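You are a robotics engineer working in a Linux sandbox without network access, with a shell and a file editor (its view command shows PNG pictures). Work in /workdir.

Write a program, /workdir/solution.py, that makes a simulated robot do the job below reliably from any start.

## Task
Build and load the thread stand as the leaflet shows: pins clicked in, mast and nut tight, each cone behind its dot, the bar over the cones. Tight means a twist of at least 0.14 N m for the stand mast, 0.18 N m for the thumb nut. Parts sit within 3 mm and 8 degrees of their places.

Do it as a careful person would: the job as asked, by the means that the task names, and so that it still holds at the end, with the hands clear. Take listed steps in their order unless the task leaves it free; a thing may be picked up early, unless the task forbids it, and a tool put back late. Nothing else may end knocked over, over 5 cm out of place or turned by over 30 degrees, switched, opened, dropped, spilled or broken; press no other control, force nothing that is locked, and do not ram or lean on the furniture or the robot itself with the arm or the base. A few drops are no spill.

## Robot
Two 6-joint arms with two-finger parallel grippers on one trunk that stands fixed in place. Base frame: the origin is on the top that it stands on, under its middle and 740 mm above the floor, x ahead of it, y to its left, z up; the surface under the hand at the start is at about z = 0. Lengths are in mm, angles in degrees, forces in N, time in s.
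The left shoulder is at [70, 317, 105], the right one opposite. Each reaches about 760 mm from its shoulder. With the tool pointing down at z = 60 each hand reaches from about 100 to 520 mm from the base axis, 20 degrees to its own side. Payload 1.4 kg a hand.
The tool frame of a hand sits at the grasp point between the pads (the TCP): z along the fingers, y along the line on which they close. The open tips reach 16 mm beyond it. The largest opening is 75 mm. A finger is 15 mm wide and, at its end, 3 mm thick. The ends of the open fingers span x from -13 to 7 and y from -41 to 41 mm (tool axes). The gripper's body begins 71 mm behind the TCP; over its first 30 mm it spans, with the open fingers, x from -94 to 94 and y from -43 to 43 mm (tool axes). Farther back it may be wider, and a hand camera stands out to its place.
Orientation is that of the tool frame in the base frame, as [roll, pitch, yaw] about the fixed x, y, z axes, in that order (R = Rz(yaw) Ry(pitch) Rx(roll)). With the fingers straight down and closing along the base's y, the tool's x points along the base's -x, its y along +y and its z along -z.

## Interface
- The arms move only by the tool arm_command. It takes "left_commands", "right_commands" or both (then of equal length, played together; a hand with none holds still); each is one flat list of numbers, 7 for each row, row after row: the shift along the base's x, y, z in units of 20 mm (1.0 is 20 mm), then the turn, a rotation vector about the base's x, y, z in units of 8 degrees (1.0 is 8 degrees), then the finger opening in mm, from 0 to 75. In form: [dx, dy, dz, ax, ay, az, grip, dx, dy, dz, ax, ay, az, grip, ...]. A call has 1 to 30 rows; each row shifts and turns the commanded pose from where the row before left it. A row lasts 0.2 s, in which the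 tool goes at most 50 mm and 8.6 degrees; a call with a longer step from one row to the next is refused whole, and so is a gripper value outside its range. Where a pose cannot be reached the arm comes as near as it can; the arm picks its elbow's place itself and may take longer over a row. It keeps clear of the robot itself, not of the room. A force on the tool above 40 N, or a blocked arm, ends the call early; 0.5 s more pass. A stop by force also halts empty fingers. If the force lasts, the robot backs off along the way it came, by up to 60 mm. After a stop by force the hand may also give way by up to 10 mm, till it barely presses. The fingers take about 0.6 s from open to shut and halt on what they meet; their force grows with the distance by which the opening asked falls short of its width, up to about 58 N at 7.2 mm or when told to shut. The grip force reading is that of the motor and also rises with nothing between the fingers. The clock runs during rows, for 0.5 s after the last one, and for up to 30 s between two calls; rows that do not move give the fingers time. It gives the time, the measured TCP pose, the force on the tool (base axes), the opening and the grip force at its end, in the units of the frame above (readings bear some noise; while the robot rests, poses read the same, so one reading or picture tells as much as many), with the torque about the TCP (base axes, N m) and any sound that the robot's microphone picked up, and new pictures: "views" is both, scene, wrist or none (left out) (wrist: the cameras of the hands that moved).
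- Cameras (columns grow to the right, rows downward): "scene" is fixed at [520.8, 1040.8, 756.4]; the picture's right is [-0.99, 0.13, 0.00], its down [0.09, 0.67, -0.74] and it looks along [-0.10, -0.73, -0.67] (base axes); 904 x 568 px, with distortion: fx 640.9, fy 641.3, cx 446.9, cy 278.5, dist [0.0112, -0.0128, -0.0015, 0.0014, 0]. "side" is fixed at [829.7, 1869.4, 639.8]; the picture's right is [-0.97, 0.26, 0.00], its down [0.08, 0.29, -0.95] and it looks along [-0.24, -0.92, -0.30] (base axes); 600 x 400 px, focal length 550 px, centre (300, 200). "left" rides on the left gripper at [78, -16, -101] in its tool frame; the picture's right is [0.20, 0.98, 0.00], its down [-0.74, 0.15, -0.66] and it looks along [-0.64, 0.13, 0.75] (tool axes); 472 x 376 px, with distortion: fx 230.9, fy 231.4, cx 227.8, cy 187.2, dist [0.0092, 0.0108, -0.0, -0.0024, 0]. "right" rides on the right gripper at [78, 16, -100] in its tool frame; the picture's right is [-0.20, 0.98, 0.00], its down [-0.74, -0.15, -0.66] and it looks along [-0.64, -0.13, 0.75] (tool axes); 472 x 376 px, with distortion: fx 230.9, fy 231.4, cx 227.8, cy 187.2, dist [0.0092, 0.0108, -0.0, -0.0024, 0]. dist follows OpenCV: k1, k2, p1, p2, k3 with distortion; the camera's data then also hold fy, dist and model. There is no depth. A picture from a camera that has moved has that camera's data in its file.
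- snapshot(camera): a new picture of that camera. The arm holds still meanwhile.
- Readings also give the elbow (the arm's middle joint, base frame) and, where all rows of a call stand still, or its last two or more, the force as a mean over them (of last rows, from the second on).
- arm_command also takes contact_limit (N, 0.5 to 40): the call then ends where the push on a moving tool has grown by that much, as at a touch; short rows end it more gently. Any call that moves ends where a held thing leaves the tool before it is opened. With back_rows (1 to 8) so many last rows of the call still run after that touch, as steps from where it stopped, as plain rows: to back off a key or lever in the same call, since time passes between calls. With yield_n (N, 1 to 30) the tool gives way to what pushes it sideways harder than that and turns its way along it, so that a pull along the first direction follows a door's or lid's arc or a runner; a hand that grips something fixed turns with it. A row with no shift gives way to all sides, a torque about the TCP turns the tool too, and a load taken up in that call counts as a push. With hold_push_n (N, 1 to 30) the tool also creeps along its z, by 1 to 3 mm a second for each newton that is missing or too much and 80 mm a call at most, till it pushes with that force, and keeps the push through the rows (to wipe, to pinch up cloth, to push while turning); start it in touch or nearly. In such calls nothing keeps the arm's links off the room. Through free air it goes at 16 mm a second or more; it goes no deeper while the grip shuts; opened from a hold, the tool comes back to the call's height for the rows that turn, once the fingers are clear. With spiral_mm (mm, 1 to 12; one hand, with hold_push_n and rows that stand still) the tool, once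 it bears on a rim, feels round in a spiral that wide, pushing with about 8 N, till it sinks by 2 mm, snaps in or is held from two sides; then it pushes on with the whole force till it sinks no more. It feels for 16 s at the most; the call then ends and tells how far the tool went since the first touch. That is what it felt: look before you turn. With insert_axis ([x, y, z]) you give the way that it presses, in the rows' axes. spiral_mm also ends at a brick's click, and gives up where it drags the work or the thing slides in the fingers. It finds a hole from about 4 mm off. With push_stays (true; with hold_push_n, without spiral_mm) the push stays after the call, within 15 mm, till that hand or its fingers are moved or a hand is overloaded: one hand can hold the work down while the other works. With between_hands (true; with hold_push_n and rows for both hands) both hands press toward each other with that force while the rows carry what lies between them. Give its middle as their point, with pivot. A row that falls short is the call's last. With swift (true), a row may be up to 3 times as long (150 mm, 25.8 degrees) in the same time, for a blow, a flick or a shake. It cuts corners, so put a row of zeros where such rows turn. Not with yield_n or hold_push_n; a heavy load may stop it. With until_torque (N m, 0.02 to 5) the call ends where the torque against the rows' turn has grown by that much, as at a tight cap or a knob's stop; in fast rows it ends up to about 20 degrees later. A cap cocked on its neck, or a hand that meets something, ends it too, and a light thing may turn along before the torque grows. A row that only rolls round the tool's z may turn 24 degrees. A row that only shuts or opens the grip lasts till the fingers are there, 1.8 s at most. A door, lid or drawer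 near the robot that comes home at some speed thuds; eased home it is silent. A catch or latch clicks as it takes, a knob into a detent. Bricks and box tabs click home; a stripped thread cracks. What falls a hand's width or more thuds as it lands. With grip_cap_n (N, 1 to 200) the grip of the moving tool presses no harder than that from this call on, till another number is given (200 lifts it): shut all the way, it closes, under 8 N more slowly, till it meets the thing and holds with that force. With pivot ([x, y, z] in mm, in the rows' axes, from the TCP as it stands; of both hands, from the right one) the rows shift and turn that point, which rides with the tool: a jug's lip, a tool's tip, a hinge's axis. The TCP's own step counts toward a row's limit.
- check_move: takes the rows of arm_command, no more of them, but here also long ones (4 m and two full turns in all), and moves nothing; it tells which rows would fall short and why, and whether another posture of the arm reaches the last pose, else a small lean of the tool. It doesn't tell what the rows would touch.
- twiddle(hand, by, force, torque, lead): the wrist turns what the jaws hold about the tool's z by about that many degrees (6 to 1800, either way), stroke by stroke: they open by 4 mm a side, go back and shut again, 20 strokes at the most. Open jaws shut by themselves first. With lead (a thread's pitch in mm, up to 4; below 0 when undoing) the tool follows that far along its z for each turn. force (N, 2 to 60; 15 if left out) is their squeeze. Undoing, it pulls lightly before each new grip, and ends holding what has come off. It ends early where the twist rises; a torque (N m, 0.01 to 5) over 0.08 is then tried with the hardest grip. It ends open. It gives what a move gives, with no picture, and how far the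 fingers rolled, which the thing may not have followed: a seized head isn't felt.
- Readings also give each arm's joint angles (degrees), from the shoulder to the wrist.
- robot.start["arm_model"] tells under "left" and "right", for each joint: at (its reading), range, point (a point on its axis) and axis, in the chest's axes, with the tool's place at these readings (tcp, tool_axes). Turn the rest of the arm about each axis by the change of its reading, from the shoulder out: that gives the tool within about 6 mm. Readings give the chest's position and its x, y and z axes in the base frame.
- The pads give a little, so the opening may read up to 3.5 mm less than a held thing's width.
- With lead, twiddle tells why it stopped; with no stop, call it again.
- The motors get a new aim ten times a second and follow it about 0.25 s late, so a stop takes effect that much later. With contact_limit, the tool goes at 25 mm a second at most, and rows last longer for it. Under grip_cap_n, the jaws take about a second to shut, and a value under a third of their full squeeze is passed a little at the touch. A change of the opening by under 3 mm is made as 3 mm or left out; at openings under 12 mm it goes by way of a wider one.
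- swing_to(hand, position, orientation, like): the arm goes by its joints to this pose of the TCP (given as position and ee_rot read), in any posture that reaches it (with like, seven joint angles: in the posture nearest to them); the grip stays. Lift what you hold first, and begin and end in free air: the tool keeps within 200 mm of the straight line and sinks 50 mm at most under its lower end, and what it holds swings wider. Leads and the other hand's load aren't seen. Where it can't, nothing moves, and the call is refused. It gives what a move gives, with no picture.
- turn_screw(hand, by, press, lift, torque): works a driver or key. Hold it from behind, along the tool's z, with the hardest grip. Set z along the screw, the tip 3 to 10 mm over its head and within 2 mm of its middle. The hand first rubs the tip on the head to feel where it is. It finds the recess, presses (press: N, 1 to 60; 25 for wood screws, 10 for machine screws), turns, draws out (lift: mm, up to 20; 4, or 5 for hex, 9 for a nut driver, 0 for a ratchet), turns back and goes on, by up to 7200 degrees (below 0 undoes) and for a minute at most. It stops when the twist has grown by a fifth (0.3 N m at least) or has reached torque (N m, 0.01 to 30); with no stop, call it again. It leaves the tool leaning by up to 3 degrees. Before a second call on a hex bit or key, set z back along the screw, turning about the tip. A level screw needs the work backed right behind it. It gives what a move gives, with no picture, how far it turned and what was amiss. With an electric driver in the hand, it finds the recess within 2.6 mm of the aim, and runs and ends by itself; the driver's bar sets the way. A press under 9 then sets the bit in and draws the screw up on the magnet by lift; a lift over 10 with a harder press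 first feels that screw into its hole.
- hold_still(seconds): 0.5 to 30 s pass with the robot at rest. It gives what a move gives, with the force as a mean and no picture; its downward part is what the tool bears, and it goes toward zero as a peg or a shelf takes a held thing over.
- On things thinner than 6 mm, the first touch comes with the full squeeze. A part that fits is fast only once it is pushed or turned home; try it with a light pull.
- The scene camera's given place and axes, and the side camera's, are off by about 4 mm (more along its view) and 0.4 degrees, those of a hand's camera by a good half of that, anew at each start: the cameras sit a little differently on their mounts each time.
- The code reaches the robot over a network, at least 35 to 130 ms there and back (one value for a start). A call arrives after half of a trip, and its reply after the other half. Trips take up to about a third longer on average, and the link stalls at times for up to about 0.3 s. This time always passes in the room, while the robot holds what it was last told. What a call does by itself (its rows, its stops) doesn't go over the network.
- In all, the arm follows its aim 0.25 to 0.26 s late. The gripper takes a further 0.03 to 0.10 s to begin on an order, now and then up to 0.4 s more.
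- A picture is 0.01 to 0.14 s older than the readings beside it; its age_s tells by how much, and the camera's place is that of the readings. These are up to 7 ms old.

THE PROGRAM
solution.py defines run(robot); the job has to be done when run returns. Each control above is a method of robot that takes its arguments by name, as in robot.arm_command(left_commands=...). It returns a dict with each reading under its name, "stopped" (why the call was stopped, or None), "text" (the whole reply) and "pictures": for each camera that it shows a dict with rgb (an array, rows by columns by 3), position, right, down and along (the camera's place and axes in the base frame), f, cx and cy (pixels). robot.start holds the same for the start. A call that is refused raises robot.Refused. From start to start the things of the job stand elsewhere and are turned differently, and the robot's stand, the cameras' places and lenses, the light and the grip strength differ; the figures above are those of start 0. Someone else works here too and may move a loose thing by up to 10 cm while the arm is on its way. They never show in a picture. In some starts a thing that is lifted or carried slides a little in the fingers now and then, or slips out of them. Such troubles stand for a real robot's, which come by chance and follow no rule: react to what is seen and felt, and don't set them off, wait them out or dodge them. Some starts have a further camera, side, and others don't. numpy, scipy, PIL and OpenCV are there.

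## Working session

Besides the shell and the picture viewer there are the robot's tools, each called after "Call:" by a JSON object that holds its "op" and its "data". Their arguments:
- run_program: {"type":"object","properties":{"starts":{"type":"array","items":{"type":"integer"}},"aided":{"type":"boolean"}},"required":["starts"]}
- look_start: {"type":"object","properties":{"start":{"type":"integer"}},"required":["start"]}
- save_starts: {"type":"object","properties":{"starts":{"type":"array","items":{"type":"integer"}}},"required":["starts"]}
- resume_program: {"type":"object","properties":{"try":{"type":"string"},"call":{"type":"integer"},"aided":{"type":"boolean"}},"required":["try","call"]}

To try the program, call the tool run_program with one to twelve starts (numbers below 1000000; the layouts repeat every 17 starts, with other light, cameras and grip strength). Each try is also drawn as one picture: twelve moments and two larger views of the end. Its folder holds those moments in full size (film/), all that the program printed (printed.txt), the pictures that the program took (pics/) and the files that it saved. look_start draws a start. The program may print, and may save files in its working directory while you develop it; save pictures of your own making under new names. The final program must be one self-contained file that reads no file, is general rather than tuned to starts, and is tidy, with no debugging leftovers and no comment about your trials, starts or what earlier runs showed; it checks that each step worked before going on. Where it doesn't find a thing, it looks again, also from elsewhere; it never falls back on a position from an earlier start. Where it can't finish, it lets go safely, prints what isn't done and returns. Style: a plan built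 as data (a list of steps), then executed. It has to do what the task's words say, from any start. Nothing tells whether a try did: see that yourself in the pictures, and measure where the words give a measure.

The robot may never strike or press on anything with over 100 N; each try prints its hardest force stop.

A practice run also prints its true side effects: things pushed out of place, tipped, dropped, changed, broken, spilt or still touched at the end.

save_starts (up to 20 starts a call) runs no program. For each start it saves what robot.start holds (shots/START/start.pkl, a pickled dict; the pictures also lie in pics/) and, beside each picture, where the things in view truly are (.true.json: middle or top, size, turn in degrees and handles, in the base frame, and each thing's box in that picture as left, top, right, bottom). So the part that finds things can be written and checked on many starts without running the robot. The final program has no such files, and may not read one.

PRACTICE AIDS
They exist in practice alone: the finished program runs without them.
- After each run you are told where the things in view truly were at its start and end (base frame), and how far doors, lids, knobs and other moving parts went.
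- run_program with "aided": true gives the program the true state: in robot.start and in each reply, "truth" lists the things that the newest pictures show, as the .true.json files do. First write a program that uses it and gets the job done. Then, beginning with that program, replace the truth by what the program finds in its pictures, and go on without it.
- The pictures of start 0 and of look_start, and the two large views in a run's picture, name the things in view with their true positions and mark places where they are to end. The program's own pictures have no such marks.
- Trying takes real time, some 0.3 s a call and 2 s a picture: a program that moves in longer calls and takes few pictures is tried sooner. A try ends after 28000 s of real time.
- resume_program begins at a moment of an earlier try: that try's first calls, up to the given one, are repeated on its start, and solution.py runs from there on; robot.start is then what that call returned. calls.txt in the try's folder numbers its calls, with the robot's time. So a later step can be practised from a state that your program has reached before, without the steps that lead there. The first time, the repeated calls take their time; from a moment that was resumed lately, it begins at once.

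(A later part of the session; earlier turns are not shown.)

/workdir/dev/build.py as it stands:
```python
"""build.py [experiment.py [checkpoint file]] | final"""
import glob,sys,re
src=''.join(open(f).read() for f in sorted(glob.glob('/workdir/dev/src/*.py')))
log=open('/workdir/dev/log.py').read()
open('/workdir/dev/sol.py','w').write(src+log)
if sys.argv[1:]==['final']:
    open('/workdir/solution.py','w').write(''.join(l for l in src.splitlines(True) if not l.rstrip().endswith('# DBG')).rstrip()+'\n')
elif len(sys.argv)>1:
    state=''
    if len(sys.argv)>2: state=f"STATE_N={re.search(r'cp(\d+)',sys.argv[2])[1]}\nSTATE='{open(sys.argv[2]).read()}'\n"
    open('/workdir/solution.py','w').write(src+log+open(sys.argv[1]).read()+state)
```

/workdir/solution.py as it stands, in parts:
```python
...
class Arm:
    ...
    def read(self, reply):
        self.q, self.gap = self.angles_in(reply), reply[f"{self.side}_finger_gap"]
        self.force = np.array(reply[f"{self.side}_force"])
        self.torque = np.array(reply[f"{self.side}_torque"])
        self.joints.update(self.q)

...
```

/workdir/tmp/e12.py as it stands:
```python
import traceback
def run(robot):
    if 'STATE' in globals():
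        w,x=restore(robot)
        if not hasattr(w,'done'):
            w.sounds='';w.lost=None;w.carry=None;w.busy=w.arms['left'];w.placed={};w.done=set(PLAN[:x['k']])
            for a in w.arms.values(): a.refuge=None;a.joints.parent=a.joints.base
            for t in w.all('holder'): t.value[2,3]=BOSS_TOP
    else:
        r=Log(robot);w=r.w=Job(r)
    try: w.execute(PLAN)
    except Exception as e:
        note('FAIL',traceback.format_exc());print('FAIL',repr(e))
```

```bash
cd /workdir && cat dev/src/65_survey.py dev/src/80_hands.py dev/src/85_fasten.py
```

```text
# ---------------------------------------------------------------- surveying the table

ABOVE_ALL = 205.0
TABLE_GRID = np.array([(x, y, 0.0) for x in range(60, 800, 40) for y in range(-680, 700, 40)])


class Surveyor(Mover):
    """Finds the things at the start, and again when one is not where it was."""

    def missing(self):
        wanted = [("plate", None), ("rack", None), *LOOSE]
        for thing in self.things:
            if (thing.kind, thing.colour) in wanted:
                wanted.remove((thing.kind, thing.colour))
        return wanted

    def take_stock(self, views):
        """Add all that the views show; big things first, as they hide or resemble small ones."""
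        if not self.plate:
            self.plate = self.discover(views, "plate")
            if not self.plate:
                return
            self.add_leaflet(views)
        self.rack = self.rack or self.discover(views, "rack", riders=IN_RACK)
        for kind, colour in dict.fromkeys(self.missing()):
            while (kind, colour) in self.missing() and self.rack and self.discover(views, kind, colour):
                pass
        order, votes = Search(views, []).dots(self.plate.pose())
        if not self.dots and votes.min() >= 10:
            self.dots, self.plate.shape = order, plate_shape(order)

    def add_leaflet(self, views):
        """The leaflet stands on its easel behind the plate."""
        easel = self.add("easel", self.table, pose(), spread())
        leaflet = self.add("leaflet", easel, LEAFLET_ON_EASEL, spread(1, 1, 0.5, 0.1))
        fits, saved = [], self.belief.save()
        for y in (-55, -115, 5):
            easel.put(self.table, self.plate.value @ pose((250, y, 0)), spread(25, yaw=4))
            count, share = self.trial(views, [leaflet], 0.45, 100)
            fits.append((count * share ** 3, self.belief.save()))
            self.belief.restore(saved)
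        self.belief.restore(max(fits, key=lambda entry: entry[0])[1])

    def overlook(self, arms, points, worth, floor=0.0):
        """Look at some points with the hand's camera that can see them best."""
        arm, q = self.vantage(arms, points, worth, floor)
        if arm:
            self.travel(arm, q, floor=floor)
        return self.look((arm or arms[0]).side)

    def open_ground(self):
        """Points of the table within reach, and not behind the plate's back edge."""
        points = TABLE_GRID[np.any([norm(TABLE_GRID - arm_base(s)) < 740 for s in SIGN], 0)]
        if self.plate:
            points = points[carry(inv(self.plate.pose()), points)[:, 0] < BACK_OF_TABLE - 40]
        for easel in self.all("easel"):
            points = points[easel.shape.distance(carry(inv(easel.pose()), points)) > 10]
        return points

    def survey(self):
        arms = list(self.arms.values())
        views = [self.view("scene", self.robot.start["pictures"]["scene"])]
        for arm in arms:
            self.rise(arm)
        views.append(self.look("scene"))
        self.take_stock(views)
        points = self.open_ground()
        worth = np.ones(len(points))
        for k in range(12):
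            if k < len(arms) and self.plate:
                marks = self.plate.at([(x, y, 10) for x in (-60, 60) for y in (-170, -60, 60, 170)])
                views.append(self.overlook([arms[k]], marks, np.ones(len(marks)), ABOVE_ALL))
            elif self.missing() or not self.dots:
                views.append(self.overlook(arms, points, worth, ABOVE_ALL))
            else:
                return
            worth *= 1 - 0.8 * sight(views[-1].pose(), points)
            self.take_stock(views)
        if self.missing() or not self.dots:
            raise Trouble(f"could not find: {[kind for kind, _ in self.missing()] or 'the dots'}")

    def review(self):
        """See by the scene's camera whether all stands where it stood, and follow what has moved."""
        view = self.look("scene")
        for thing in self.things:
            count, share = view.support.get(thing, (0, 0))
            if thing.parent is self.table and count >= 15 and share < 0.4:
                before = thing.at()  # DBG
                self.locate([view], thing, 130)
                note("REVIEW", thing.name, count, share, before, thing.at())  # DBG
        return view

    def seek(self, thing, guesses=()):
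        """Find a thing that is not where it was, looking from elsewhere if need be. Guesses are
        places off the table's top where it may be."""
        arms = [arm for arm in self.arms.values() if not arm.held]
        self.lost, points = thing, self.open_ground()
        worth = 0.02 + np.exp(-(norm(points[:, :2] - thing.at()[:2]) / 140) ** 2)
        views = [self.review(), self.look(self.busy.side)]
        for attempt in range(7):
            if self.recognise(views, thing, guesses) or self.locate(views, thing, 160 + 100 * attempt):
                note("FOUND", thing.name, attempt, thing.pose())  # DBG
                self.lost = None
                return
            views.append(self.overlook(arms, points, worth, ABOVE_ALL))
            worth *= 1 - 0.7 * sight(views[-1].pose(), points)
        raise Trouble(f"the {thing.name} is nowhere to be found")

    def recognise(self, views, thing, guesses):
        saved = self.belief.save()
        for guess in guesses:
            thing.put(guess.parent, guess.value.copy(), spread(1, 4, 1, 20 * bool(thing.shape.slabs)))
            count, share = self.trial(views, [thing], leeway=60)
            if count >= 25 and share > 0.7:
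                return True
            self.belief.restore(saved)
        return False


# ---------------------------------------------------------------- taking and putting

# Where to try next when a part has come down on the rim of its guide: ahead of the hand, which its
# camera judges worst, and to its left.
PROBES = [(0, 0), (-1.5, 0), (1.5, 0), (0, 0), (-3, 0), (3, 0), (0, 1.6), (0, -1.6), (-1.8, 1.6),
          (1.8, -1.6), (1.8, 1.6), (-1.8, -1.6), (-4.5, 0), (4.5, 0)]


class Handler(Surveyor):
    """Takes things, brings them to their places by sight and by touch, and lets them go."""

    def grasp(self, thing, reach):
        arm, grip = reach.arm, GRIPS[thing.kind]

        def goal(part=0.0):
            return shifted(thing.pose() @ grip.tool(reach.spin, reach.lean), part * reach.standoff)

        if not self.other(arm).parked:
            self.make_way(self.other(arm), arm, arm.angles_for(goal(1))[0])
        self.travel(arm, arm.angles_for(goal(1))[0], grip.wide)
        self.expect(arm, thing)
        self.settle(arm, goal(1), 5, 8)
        self.steer(arm, goal(0.35))
        self.expect(arm, thing)
        self.steer(arm, goal())
        self.expect(arm, thing, 0.3)
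        self.settle(arm, goal(), 2, 2.2)
        self.close_on(arm, thing)

    def take(self, thing, reach):
        arm = reach.arm
        self.grasp(thing, reach)
        thing.hand_over(arm.tool)
        arm.held, arm.spin = thing, reach.spin
        self.belief.loosen(thing.index, spread(1, 0.3, 1, bool(thing.shape.slabs)))
        self.centre_in_hand(arm)
        self.steer(arm, shifted(arm.tool.pose(), LIFT * UP), push=0)
        arm.doubt += 2
        self.check_hold(arm)

    def expect(self, arm, thing, needed=0.45):
        """Make sure that the hand's camera shows a thing where it is believed to be."""
        count, share = self.look(arm.side).support.get(thing, (0, 0))
        if count >= 10 and share < needed * thing.plainness:
            raise Astray(thing)

    def close_on(self, arm, thing, squeeze=None):
        grip = GRIPS[thing.kind]
        self.set_grip(arm, 0, grip_cap_n=squeeze or grip.squeeze)
        note("closed", thing.name, arm.gap, inv(thing.pose()) @ arm.tool.pose())  # DBG
        if not grip.width - 6 < arm.gap < grip.width + 5:
            raise Astray(thing)

    def check_hold(self, arm):
        """Look whether the thing is still in the hand, and whether it has slid there."""
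        thing = arm.held
        if arm.gap < GRIPS[thing.kind].width - 8:
            raise Slipped(thing)
        self.belief.loosen(thing.index, spread(z=0.5))
        view = self.look(arm.side)
        note("inhand", inv(thing.value), arm.gap, "%d/%.2f" % view.support.get(thing))  # DBG

    def holding_at(self, reach, height=0.0, aside=(0, 0, 0)):
        """The tool's pose that has the held thing at some height over its place."""
        arm = reach.arm
        T = reach.place.pose() @ pose(height * UP + aside, yaw=reach.spin - arm.spin)
        return T @ inv(arm.held.value)

    def offset(self, reach):
        """Where the held thing's foot is, seen from its place."""
        return carry(inv(reach.place.pose()), reach.arm.held.at())

    def bring(self, reach, height):
        arm = reach.arm
        self.travel(arm, arm.angles_for(self.holding_at(reach, height))[0])
        self.check_hold(arm)

    def second_opinion(self, reach):
        """Let the other hand's camera see how the held thing stands to its place."""
        arm, thing = reach.arm, reach.arm.held
        self.belief.loosen(thing.index, spread(1.5, 3, 2.5))
        self.centre_in_hand(arm)
        points = np.vstack([thing.at(), reach.place.pose()[:3, 3]])
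        self.overlook([self.other(arm)], points, np.ones(2))
        self.busy = arm
        self.check_hold(arm)

    def enter(self, reach, mouth):
        """Lower the held thing into the mouth of its guide, feeling for it if need be."""
        arm, thing = reach.arm, reach.arm.held
        self.steer(arm, self.holding_at(reach, mouth + 8))
        self.check_hold(arm)
        for ahead, left in PROBES:
            aside = ahead * towards(reach.spin) + left * towards(reach.spin + 90)
            for _ in range(4):
                self.alight(arm, self.holding_at(reach, mouth + 4.5, aside))
                if norm((self.offset(reach) - aside)[:2]) < 1.1:
                    break
            before = self.offset(reach)  # DBG
            here, below = arm.angles_for(np.array([self.holding_at(reach, z, aside)
                                                   for z in (self.offset(reach)[2], mouth - 8)]))
            self.proceed(arm, arm.aim + np.outer(np.linspace(0.2, 1, 5), below - here))
            felt = self.offset(reach)  # DBG
            self.check_hold(arm)
            depth = mouth - self.offset(reach)[2]
            R = rot(-UP * reach.spin * DEG)  # DBG
            note("probe", thing.kind, (ahead, left), R @ before - mouth * UP, R @ felt - mouth * UP, R @ self.offset(reach) - mouth * UP, arm.force[2])  # DBG
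            if depth > 2.4:
                return
            if depth < -2:
                thing.value = thing.value @ pose(depth * UP)
            self.steer(arm, self.holding_at(reach, mouth + 7), push=0)
        raise Trouble(f"the {thing.name} did not find its way in")

    def lower(self, reach):
        """Go on down, in short steps, till the held thing bears on something."""
        height = self.offset(reach)[2]
        for _ in range(12):
            goal = max(height - 12, -2)
            self.steer(reach.arm, self.holding_at(reach, goal), 8, push=0)
            before, height = height, self.offset(reach)[2]
            note("lower", self.offset(reach), reach.arm.force)  # DBG
            if height < 1.5 or height > (before + goal) / 2:
                return

    def settle_in(self, reach, height, sigma):
        """From now on the held thing counts as standing at its place."""
        arm, place = reach.arm, reach.place
        arm.held.put(place.parent, place.value @ pose(height * UP), sigma)
        arm.held, arm.doubt = None, arm.doubt + 2

    def let_go(self, reach, thing):
        arm = reach.arm
        if arm.grip == 0:
            self.relax(arm)
            self.set_grip(arm, GRIPS[thing.kind].loose)
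        arm.refuge = shifted(arm.tool.pose(), reach.standoff)
        self.steer(arm, arm.refuge)
        return self.look(arm.side)

    def back_off(self, arm):
        """Stop pressing, open an empty hand and go back to free air."""
        self.relax(arm)
        if not arm.held and arm.grip < arm.gap - 2:
            self.set_grip(arm, arm.gap + 20)
        with contextlib.suppress(Trouble):
            self.steer(arm, shifted(arm.tool.pose(), 40 * UP) if arm.refuge is None else arm.refuge)


# ---------------------------------------------------------------- fastening

TIGHT = {"mast": 0.14, "nut": 0.18}  # N m
TWIST_MARGIN = 0.08
# Points on the edges of the shut fingers, from their tip back.
PUSHER = np.array([(0, 0, 17.0)] + [(x, side * y, z) for z, far, y in
                                    ((17, -5, 3), (11, -10.5, 4), (5, -16, 5), (-1, -21.5, 6), (-7, -27, 7))
                                    for x in (5, far) for side in (-1, 1)])


class Builder(Handler):
    """Fastens the parts that are in their places."""

    def arc(self, reach, thing, start, end, **options):
        """Turn the hand about a thing's axis from one spin to another."""
        grip = GRIPS[thing.kind]
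        spins = np.linspace(start, end, 2 + int(abs(end - start) / 5))[1:]
        poses = [thing.pose() @ grip.tool(spin, reach.lean) for spin in spins]
        self.follow(reach.arm, reach.arm.angles_for(np.array(poses)), **options)

    def stroke_ends(self, reach, thing):
        """The spins between which the hand can turn freely about a thing."""
        grip = GRIPS[thing.kind]
        space = Space(self, reach.arm, grip.loose, work=(thing, thing.pose()))
        ends = []
        for sense in (1, -1):
            spins = reach.spin + sense * np.arange(0, 61, 5)
            merit = comfort(space, np.array([thing.pose() @ grip.tool(s, reach.lean) for s in spins]))
            free = np.cumprod(merit[1:] >= min(0, reach.merit - 2)).sum()
            ends.append(spins[max(free, 3)])
        return ends

    def screw(self, reach, thing, seat):
        """Turn a part clockwise, stroke by stroke, till two strokes in a row end against its seat.
        The squeeze is such that the pads slip before the thread comes to harm."""
        arm, grip, spin = reach.arm, GRIPS[thing.kind], reach.spin
        first, last = self.stroke_ends(reach, thing)
        idle, tight, squeeze = [], 0, grip.squeeze
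        for stroke in range(45):
            push = 2 * (stroke < 3)
            self.arc(reach, thing, spin, last, pace=16 if tight or push else 28, push=push)
            twist = arm.torque[2] - np.median(idle or [0.1])
            note("stroke", spin, last, twist, arm.torque[2], arm.force, thing.value[:3, 3])  # DBG
            tight = tight + 1 if twist > TIGHT[thing.kind] + TWIST_MARGIN else 0
            if not tight and twist > 0.15:
                squeeze += 5
            if push or twist > 0.1:
                self.relax(arm)
            self.set_grip(arm, grip.loose)
            spin = reach.spin if tight == 2 else min(last + 30, first) if tight else first
            self.arc(reach, thing, last, spin, pace=38)
            idle.append(-arm.torque[2])
            self.belief.loosen(thing.index, spread(z=0.5))
            self.expect(arm, thing, 0.3)
            if tight == 2:
                if thing.value[2, 3] > seat + 2.5:
                    raise Trouble(f"the {thing.name} binds above its seat")
                return
            self.settle(arm, thing.pose() @ grip.tool(spin, reach.lean), 2, 1.5)
            self.close_on(arm, thing, squeeze)
        raise Trouble(f"the {thing.name} does not get tight")

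    def centre(self, reach):
        """Set a part that has some play down again till it stands in the middle of its place."""
        for allowed in np.linspace(0.9, 2, 8):
            self.check_hold(reach.arm)
            note("centre", self.offset(reach))  # DBG
            if norm(self.offset(reach)[:2]) < allowed:
                return
            self.steer(reach.arm, self.holding_at(reach, 9))
            self.alight(reach.arm, self.holding_at(reach, 4))
            self.lower(reach)

    def skew(self, bar):
        """By how much the bar is turned from the row of the cones."""
        return wrap(bearing((inv(self.plate.pose()) @ bar.pose())[:3, 0]), 180)

    def shove(self, bar, turn):
        """The arm and the tool's poses with which shut fingers best turn the bar on the mast."""
        best, T = (-99.0, None, None), bar.pose()
        turns = np.linspace(-4 * np.sign(turn), turn, 3 + int(abs(turn) / 5))
        for arm in self.arms.values():
            spaces = [Space(self, arm, 0, alone=True, work=(bar, T @ pose(yaw=turns[k] + 5 * np.sign(turn))))
                      for k in (0, -1)]
            for end, lean in itertools.product((-125, -95, 95, 125), (20, 30, 40)):
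                side = np.sign(end * turn)
                poses = []
                for P in (T @ pose(yaw=angle) for angle in turns):
                    tip = carry(P, (side * 11, end, -7))
                    heading = bearing(tip - arm_base(arm.side))
                    tool = tool_pose((0, 0, 0), heading, lean)
                    finger = carry(tool, PUSHER)
                    finger = finger[finger[:, 2] < finger[:, 2].min() + 17]
                    out = side * P[:3, 0]
                    poses.append(shifted(tool, tip - finger[0] - out * ((finger - finger[0]) @ out).min()))
                poses = np.array([shifted(poses[0], 35 * UP), *poses, shifted(poses[-1], 35 * UP)])
                merit = min(comfort(spaces[0], poses[:2]).min(), comfort(spaces[1], poses[-2:]).min(),
                            ease(arm.angles_for(poses)).min() + 6) + 0.03 * abs(end) \
                    + 4 * (unit(poses[-2, :3, 2] * [1, 1, 0]) @ -out)
                best = max(best, (merit, arm, poses), key=lambda entry: entry[0])
        note("shove", turn, best[0], best[1].side, best[2][1], best[2][-2])  # DBG
        if best[0] < -30:
            raise Trouble("no arm can turn the bar")
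        return best[1:]

    def swivel(self, bar):
        """Push the bar round till it lies over the cones."""
        for allowed in np.linspace(1.5, 4, 7):
            self.look("scene")
            skew = self.skew(bar)
            note("skew", skew, bar.value)  # DBG
            if abs(skew) < allowed:
                return
            turn = -skew * (0.92 if abs(skew) > 15 else 1)
            arm, poses = self.shove(bar, turn)
            self.travel(arm, arm.angles_for(poses[0])[0], 0)
            self.look(arm.side)
            self.steer(arm, poses[1])
            self.follow(arm, arm.angles_for(poses[2:-1]), 4)
            bar.value = bar.value @ pose(yaw=turn)
            self.belief.loosen(bar.index, spread(0.2, 0, 0.5, 4))
            self.steer(arm, poses[-3])
            self.steer(arm, shifted(arm.tool.pose(), 35 * UP))
            self.look(arm.side)
        raise Trouble("the bar does not stay over the cones")

    def click(self, reach):
        """Press a part down harder and harder till it clicks home."""
        arm, rest = reach.arm, reach.arm.aim
        for _ in range(12):
            if "snap" in self.sounds or arm.force[2] > 30:
                break
            self.proceed(arm, arm.aim + np.outer((0.5, 1), arm.give(arm.q, 3)))
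            note("click", arm.force, self.offset(reach))  # DBG
        self.play(arm, rows_along(arm.side, arm.aim, [rest], 20))
        if "snap" not in self.sounds:
            raise Trouble(f"the {arm.held.name} did not click")
```

```bash
cd /workdir && cat dev/log.py && python3 dev/build.py tmp/e12.py && python3 -c "import ast;ast.parse(open('solution.py').read())"
```

```text
import pickle, time, io, base64, zlib
np.set_printoptions(precision=2,suppress=True,linewidth=200)
LOG=None
def fmt(a):
    if isinstance(a,View): return ' '.join(f'{t.kind[:3]}{n}/{s:.1f}' for t,(n,s) in a.support.items() if n>12)
    if isinstance(a,float): return '%.2f'%a
    if isinstance(a,np.ndarray) and a.shape==(4,4): return 'P'+fmt(a[:3,3])+fmt(rotvec(a[:3,:3])/DEG)
    if isinstance(a,np.ndarray): return '['+' '.join('%.2f'%x for x in a.ravel())+']'
    return str(a)
def note(*a):
    if LOG is None: return
    LOG.txt.write(f'#{LOG.n} t{LOG.t:.0f} '+' '.join(map(fmt,a))+'\n');LOG.txt.flush()
    if isinstance(a[0],str) and a[0]=='look' and LOG.w is not None:
        pickle.dump((LOG.n,a[1],a[2].pose(),[(t.kind,t.colour,t.pose()) for t in LOG.w.things]),LOG.bel);LOG.bel.flush()
class Log:
    def __init__(s,robot,n=0):
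        global LOG;LOG=s
        s.r=robot;s.start=robot.start;s.Refused=robot.Refused;s.f=open('log.pkl','wb');s.n=n;s.t=0;s.w=None
        s.txt=open('notes.txt','w');s.bel=open('belief.pkl','wb')
        pickle.dump(('start',{},robot.start,n),s.f)
    def __getattr__(s,name):
        def f(**k):
            r=getattr(s.r,name)(**k);s.n+=1;s.t=r.get('t',s.t);s.last=r
            pickle.dump((name,k,r,s.n),s.f);s.f.flush()
            extra=[l for l in r.get('text','').split('\n') if l.strip() and not re.match(r'(t:|left_|right_|chest|(left|right) joints allow)',l)]
            if name!='snapshot' and (r.get('stopped') or extra): note('  REPLY',name,r.get('stopped'),extra)
            return r
        return f
class _P(pickle.Pickler):
    def persistent_id(s,o):
        if isinstance(o,type) and globals().get(o.__name__) is o and o.__name__!='Rotation': return o.__name__
        if o is LOG: return 'LOG'
class _U(pickle.Unpickler):
    def persistent_load(s,n): return globals()[n]
def checkpoint(w,**extra):
    b=io.BytesIO();_P(b).dump((w,extra));open(f'cp{LOG.n}.txt','w').write(base64.b64encode(zlib.compress(b.getvalue())).decode());note('CHECKPOINT',LOG.n)
def restore(robot):
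    Log(robot,STATE_N);w,extra=_U(io.BytesIO(zlib.decompress(base64.b64decode(STATE)))).load();LOG.w=w
    for t in w.things:
        t.shape=cone_shape(t.colour) if t.kind=='cone' else plate_shape(w.dots) if t.kind=='plate' else SHAPES[t.kind]
    return w,extra
def status(w,arm,tag=''):
    T,P,A=[x[0] for x in forward(arm.side,arm.q)];tau=np.cross(A,T[:3,3]-P)@arm.force/1000+A@arm.torque
    rel=inv(w.plate.pose())@arm.held.pose() if arm.held else inv(w.plate.pose())@arm.tool.pose()
    note(tag,'foot',rel[:3,3],'axis',rel[:2,2]/DEG,'lag',arm.aim-arm.q,'F',arm.force,'T',arm.torque,'gap',arm.gap,'plate',w.plate.at()[:2],bearing(w.plate.pose()[:3,0]))
```

Call:
{"op": "run_program", "data": {"starts": [2,3,4,5]}}

```text
start 2: the program ran to its end; ended at 1120 s after 723 calls; force stops 0; side effects: none; picture: runs/019_start2/film.png
truly, at the start (base frame, mm): cone holder middle [163.0, 63.0, 20.0], turned 41.0 degrees; overlock cone middle [443.0, -399.0, 54.0], turned -102.0 degrees; cone holder middle [376.0, 267.0, 20.0], turned -22.0 degrees; overlock cone middle [338.0, -405.0, 54.0], turned -117.0 degrees; cone holder middle [538.0, 300.0, 20.0], turned -117.0 degrees; overlock cone middle [470.0, -503.0, 54.0], turned -56.0 degrees; cone holder middle [472.0, 124.0, 20.0], turned -67.0 degrees; overlock cone middle [379.0, -496.0, 54.0], turned -75.0 degrees; guide bar middle [253.0, -398.0, 5.0], turned -99.0 degrees; pin cushion middle [194.0, 163.0, 17.0], turned 149.0 degrees; spool pin middle [313.0, 143.0, 51.0], turned -101.0 degrees; spool pin middle [304.0, 96.0, 51.0], turned -101.0 degrees; spool pin middle [295.0, 49.0, 51.0], turned -101.0 degrees; spool pin middle [287.0, 2.0, 51.0], turned -101.0 degrees; stand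 mast middle [276.0, -53.0, 103.0], turned -101.0 degrees; thumb nut middle [315.0, -142.0, 9.0], turned -124.0 degrees
truly, at the end (base frame, mm): cone holder middle [437.0, -285.0, 50.0], turned -31.0 degrees; overlock cone middle [438.0, -15.0, 88.0], turned -52.0 degrees; cone holder middle [438.0, -92.0, 50.0], turned -62.0 degrees; overlock cone middle [438.0, -92.0, 88.0], turned -16.0 degrees; cone holder middle [438.0, -15.0, 50.0], turned -155.0 degrees; overlock cone middle [439.0, -208.0, 88.0], turned 35.0 degrees; cone holder middle [438.0, -208.0, 50.0], turned -47.0 degrees; overlock cone middle [438.0, -286.0, 88.0], turned -45.0 degrees; guide bar middle [438.0, -151.0, 200.0], turned 89.0 degrees; pin cushion middle [383.0, -150.0, 33.0], turned 89.0 degrees; spool pin middle [438.0, -15.0, 57.0], turned -120.0 degrees; spool pin middle [438.0, -285.0, 57.0], turned -160.0 degrees; spool pin middle [438.0, -208.0, 57.0], turned 160.0 degrees; stand mast middle [438.0, -150.0, 123.0], turned -130.0 degrees; thumb nut middle [438.0, -150.0, 214.0], turned -178.0 degrees; stand base middle [420.0, -150.0, 21.0], turned -90.0 degrees
The thread stand is built and loaded.

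start 3: the program ran to its end; ended at 1099 s after 733 calls; force stops 0; side effects: none; picture: runs/019_start3/film.png
truly, at the start (base frame, mm): cone holder middle [305.0, 410.0, 20.0], turned 8.0 degrees; overlock cone middle [466.0, -304.0, 54.0], turned -100.0 degrees; cone holder middle [290.0, 301.0, 20.0], turned 11.0 degrees; overlock cone middle [357.0, -273.0, 54.0], turned -92.0 degrees; cone holder middle [477.0, 321.0, 20.0], turned -105.0 degrees; overlock cone middle [515.0, -409.0, 54.0], turned -90.0 degrees; cone holder middle [486.0, 204.0, 20.0], turned 158.0 degrees; overlock cone middle [403.0, -417.0, 54.0], turned 41.0 degrees; guide bar middle [231.0, -255.0, 5.0], turned -100.0 degrees; pin cushion middle [310.0, 201.0, 17.0], turned 125.0 degrees; spool pin middle [230.0, 197.0, 51.0], turned -93.0 degrees; spool pin middle [227.0, 150.0, 51.0], turned -93.0 degrees; spool pin middle [224.0, 102.0, 51.0], turned -93.0 degrees; spool pin middle [221.0, 54.0, 51.0], turned -93.0 degrees; stand mast middle [218.0, -2.0, 103.0], turned -93.0 degrees; thumb nut middle [305.0, -99.0, 9.0], turned -102.0 degrees
truly, at the end (base frame, mm): cone holder middle [438.0, 85.0, 50.0], turned -53.0 degrees; overlock cone middle [439.0, 85.0, 88.0], turned -50.0 degrees; cone holder middle [438.0, -108.0, 50.0], turned -49.0 degrees; overlock cone middle [438.0, 8.0, 88.0], turned -72.0 degrees; cone holder middle [439.0, -185.0, 50.0], turned -155.0 degrees; overlock cone middle [437.0, -108.0, 88.0], turned -9.0 degrees; cone holder middle [438.0, 8.0, 50.0], turned 98.0 degrees; overlock cone middle [438.0, -185.0, 88.0], turned 82.0 degrees; guide bar middle [439.0, -50.0, 200.0], turned -89.0 degrees; pin cushion middle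 [383.0, -50.0, 33.0], turned 55.0 degrees; spool pin middle [438.0, -108.0, 57.0], turned -144.0 degrees; spool pin middle [438.0, 8.0, 57.0], turned -89.0 degrees; spool pin middle [438.0, -185.0, 57.0], turned -140.0 degrees; spool pin middle [438.0, 85.0, 57.0], turned -69.0 degrees; stand mast middle [438.0, -50.0, 123.0], turned -130.0 degrees; thumb nut middle [438.0, -50.0, 214.0], turned -121.0 degrees
The thread stand is built and loaded.

start 4: the program ran to its end; ended at 425 s after 287 calls; force stops 0; side effects: none; picture: runs/019_start4/film.png
truly, at the start (base frame, mm): cone holder middle [141.0, -79.0, 20.0], turned 170.0 degrees; overlock cone middle [486.0, -364.0, 54.0], turned -94.0 degrees; cone holder middle [437.0, 373.0, 20.0], turned 42.0 degrees; overlock cone middle [359.0, -351.0, 54.0], turned -101.0 degrees; cone holder middle [619.0, 176.0, 20.0], turned 57.0 degrees; overlock cone middle [486.0, -487.0, 54.0], turned -73.0 degrees; cone holder middle [158.0, 258.0, 20.0], turned -123.0 degrees; overlock cone middle [393.0, -452.0, 54.0], turned -98.0 degrees; guide bar middle [250.0, -306.0, 5.0], turned -95.0 degrees; pin cushion middle [411.0, 188.0, 17.0], turned 138.0 degrees; spool pin middle [280.0, 212.0, 51.0], turned -85.0 degrees; spool pin middle [284.0, 164.0, 51.0], turned -85.0 degrees; spool pin middle [288.0, 116.0, 51.0], turned -85.0 degrees; spool pin middle [292.0, 69.0, 51.0], turned -85.0 degrees; stand mast middle [297.0, 13.0, 103.0], turned -85.0 degrees; thumb nut middle [316.0, -55.0, 9.0], turned -64.0 degrees
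truly, at the end (base frame, mm): cone holder middle [141.0, -79.0, 20.0], turned 170.0 degrees; overlock cone middle [486.0, -364.0, 54.0], turned -94.0 degrees; cone holder middle [437.0, 35.0, 50.0], turned 3.0 degrees; overlock cone middle [359.0, -351.0, 54.0], turned -101.0 degrees; cone holder middle [438.0, -42.0, 50.0], turned -2.0 degrees; overlock cone middle [486.0, -487.0, 54.0], turned -73.0 degrees; cone holder middle [158.0, 258.0, 20.0], turned -123.0 degrees; overlock cone middle [393.0, -452.0, 54.0], turned -98.0 degrees; guide bar middle [250.0, -306.0, 5.0], turned -95.0 degrees; pin cushion middle [411.0, 188.0, 17.0], turned 138.0 degrees; spool pin middle [438.0, 35.0, 57.0], turned -114.0 degrees; spool pin middle [438.0, -158.0, 57.0], turned -154.0 degrees; spool pin middle [438.0, -235.0, 57.0], turned -141.0 degrees; spool pin middle [438.0, -42.0, 57.0], turned -110.0 degrees; stand mast middle [438.0, -100.0, 123.0], turned -111.0 degrees; thumb nut middle [316.0, -55.0, 9.0], turned -64.0 degrees
FAIL ValueError('cannot reshape array of size 0 into shape (0,newaxis)')

start 5: the program ran to its end; ended at 10 s after 4 calls; force stops 0; side effects: none; picture: runs/019_start5/film.png
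truly, at the start (base frame, mm): cone holder middle [169.0, -78.0, 20.0], turned 17.0 degrees; overlock cone middle [569.0, -320.0, 54.0], turned -79.0 degrees; cone holder middle [218.0, 361.0, 20.0], turned 58.0 degrees; overlock cone middle [388.0, -347.0, 54.0], turned -101.0 degrees; cone holder middle [422.0, 201.0, 20.0], turned 60.0 degrees; overlock cone middle [460.0, -487.0, 54.0], turned -125.0 degrees; cone holder middle [371.0, 302.0, 20.0], turned 164.0 degrees; overlock cone middle [339.0, -455.0, 54.0], turned -106.0 degrees; guide bar middle [233.0, -324.0, 5.0], turned -85.0 degrees; pin cushion middle [206.0, 103.0, 17.0], turned -180.0 degrees; spool pin middle [295.0, 196.0, 51.0], turned -96.0 degrees; spool pin middle [290.0, 149.0, 51.0], turned -96.0 degrees; spool pin middle [285.0, 101.0, 51.0], turned -96.0 degrees; spool pin middle [279.0, 53.0, 51.0], turned -96.0 degrees; stand mast middle [273.0, -3.0, 103.0], turned -96.0 degrees; thumb nut middle [265.0, -98.0, 9.0], turned -80.0 degrees
truly, at the end (base frame, mm): cone holder middle [169.0, -78.0, 20.0], turned 17.0 degrees; overlock cone middle [569.0, -320.0, 54.0], turned -79.0 degrees; cone holder middle [218.0, 361.0, 20.0], turned 58.0 degrees; overlock cone middle [388.0, -347.0, 54.0], turned -101.0 degrees; cone holder middle [422.0, 201.0, 20.0], turned 60.0 degrees; overlock cone middle [460.0, -487.0, 54.0], turned -125.0 degrees; cone holder middle [371.0, 302.0, 20.0], turned 164.0 degrees; overlock cone middle [339.0, -455.0, 54.0], turned -106.0 degrees; guide bar middle [233.0, -324.0, 5.0], turned -85.0 degrees; pin cushion middle [206.0, 103.0, 17.0], turned -180.0 degrees; spool pin middle [295.0, 196.0, 51.0], turned -96.0 degrees; spool pin middle [290.0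, 149.0, 51.0], turned -96.0 degrees; spool pin middle [285.0, 101.0, 51.0], turned -96.0 degrees; spool pin middle [279.0, 53.0, 51.0], turned -96.0 degrees; stand mast middle [273.0, -3.0, 103.0], turned -96.0 degrees; thumb nut middle [265.0, -98.0, 9.0], turned -80.0 degrees
FAIL Refused('75.2 is not a number from 0 to 75')
```

```bash
cd /workdir && for s in 2 3 4 5; do echo == $s; cat runs/019_start$s/printed.txt | head -5; grep -e TROUBLE -e FOUND -e REVIEW -e SLID -e REPLY runs/019_start$s/notes.txt | cut -c1-200 | head -30; done; tail -30 runs/019_start4/notes.txt | cut -c1-220; tail -20 runs/019_start5/notes.txt
```

```text
== 2
The thread stand is built and loaded.
#8 t16 REVIEW yellow cone 19 0.11 [449.52 -402.99 -0.00] [449.52 -402.99 -0.00]
#110 t218 REVIEW holder 22 0.27 [474.52 122.75 -0.00] [474.52 122.75 -0.00]
#137 t253   REPLY arm_command None ['heard: snap']
#167 t289   REPLY arm_command None ['heard: snap']
#196 t325   REPLY arm_command None ['heard: snap']
#225 t364   REPLY arm_command None ['heard: snap']
#263 t415 TROUBLE the holder is not where it was
#267 t416 FOUND holder 0 P[448.47 267.90 -0.02][-0.00 -0.00 -0.01]
#716 t1109 SLID cushion 0.24 0.43 P[-0.01 -0.01 -5.13][-0.03 0.00 -0.00]
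== 3
The thread stand is built and loaded.
#137 t233   REPLY arm_command None ['heard: snap']
#169 t272   REPLY arm_command None ['heard: snap']
#205 t314   REPLY arm_command None ['heard: snap']
#234 t349   REPLY arm_command None ['heard: snap']
#298 t428 TROUBLE the holder is not where it was
#304 t434 FOUND holder 1 P[291.09 301.20 -0.02][0.00 -0.00 0.07]
#314 t446 SLID holder 0.49 0.66 P[-0.07 2.21 -1.62][-2.54 0.23 0.00]
#319 t457 SLID holder 0.21 0.26 P[-0.01 -0.09 5.37][-0.02 -0.05 0.00]
#322 t460 SLID holder 0.19 0.30 P[-0.02 -0.04 5.14][-0.04 -0.01 0.00]
#329 t470 SLID holder 0.14 0.24 P[0.02 -0.02 -10.56][0.04 0.01 -0.00]
#329 t470 SLID holder 0.24 0.38 P[0.02 -0.73 15.60][-2.03 -0.29 -0.01]
#726 t1089 SLID cushion 0.38 0.47 P[0.01 -0.00 -5.30][0.04 -0.01 0.00]
== 4
FAIL ValueError('cannot reshape array of size 0 into shape (0,newaxis)')
#124 t222   REPLY arm_command None ['heard: snap']
#152 t255   REPLY arm_command None ['heard: snap']
#186 t299   REPLY arm_command None ['heard: snap']
#217 t340   REPLY arm_command None ['heard: snap']
#280 t418   REPLY arm_command None ['right hand out of reach, approached as far as the arm can: row 19 (row 19: the arm would meet the other arm; short by 5.0 mm and 1.0 degrees)']
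#280 t418 TROUBLE the right arm fell short (out of reach)
#282 t419   REPLY arm_command None ['right hand out of reach, approached as far as the arm can: row 1 (row 1: the arm would meet the other arm; short by 3.0 mm and 0.0 degrees)']
#285 t424   REPLY arm_command None ['right hand out of reach, approached as far as the arm can: row 5 (row 5: the arm would meet the other arm; short by 3.0 mm and 1.0 degrees)']
#285 t424 TROUBLE the right arm fell short (out of reach)
== 5
FAIL Refused('75.2 is not a number from 0 to 75')
#287 t425 FAIL Traceback (most recent call last):
  File "solution.py", line 2285, in run
    try: w.execute(PLAN)
         ~~~~~~~~~^^^^^^
  File "solution.py", line 2217, in execute
    self.achieve(step, plan[k + 1:])
    ~~~~~~~~~~~~^^^^^^^^^^^^^^^^^^^^
  File "solution.py", line 2199, in achieve
    return self.perform(step, later)
           ~~~~~~~~~~~~^^^^^^^^^^^^^
  File "solution.py", line 2164, in perform
    self.pick_up(step, later)
    ~~~~~~~~~~~~^^^^^^^^^^^^^
  File "solution.py", line 2126, in pick_up
    self.take(carry.thing, carry.take)
    ~~~~~~~~~^^^^^^^^^^^^^^^^^^^^^^^^^
  File "solution.py", line 1798, in take
    self.grasp(thing, reach)
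    ~~~~~~~~~~^^^^^^^^^^^^^^
  File "solution.py", line 1786, in grasp
    self.travel(arm, arm.angles_for(goal(1))[0], grip.wide)
    ~~~~~~~~~~~^^^^^^^^^^^^^^^^^^^^^^^^^^^^^^^^^^^^^^^^^^^^
  File "solution.py", line 1433, in travel
    self.make_way(self.other(arm), arm, goal, floor)
    ~~~~~~~~~~~~~^^^^^^^^^^^^^^^^^^^^^^^^^^^^^^^^^^^
  File "solution.py", line 1453, in make_way
    merit = apart.reshape(len(q), -1).min(1).clip(0, 330) - 0.6 * np.abs(q[:, 0] - 10) \
            ~~~~~~~~~~~~~^^^^^^^^^^^^
ValueError: cannot reshape array of size 0 into shape (0,newaxis)

    self.follow(arm, path, 28 if arm.held else 42)
    ~~~~~~~~~~~^^^^^^^^^^^^^^^^^^^^^^^^^^^^^^^^^^^
  File "solution.py", line 1384, in follow
    self.proceed(arm, rows_along(arm.side, arm.aim, aims, pace))
    ~~~~~~~~~~~~^^^^^^^^^^^^^^^^^^^^^^^^^^^^^^^^^^^^^^^^^^^^^^^^
  File "solution.py", line 1370, in proceed
    stop = self.play(arm, ends)
  File "solution.py", line 1362, in play
    reply = self.call("arm_command", **options, **commands(arm.side, arm.aim, part, arm.grip))
  File "solution.py", line 1071, in call
    reply = getattr(self.robot, control)(**arguments)
  File "solution.py", line 2252, in f
    r=getattr(s.r,name)(**k);s.n+=1;s.t=r.get('t',s.t);s.last=r
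           ~~~~~~~~~~~~^^
Refused: 75.2 is not a number from 0 to 75
```

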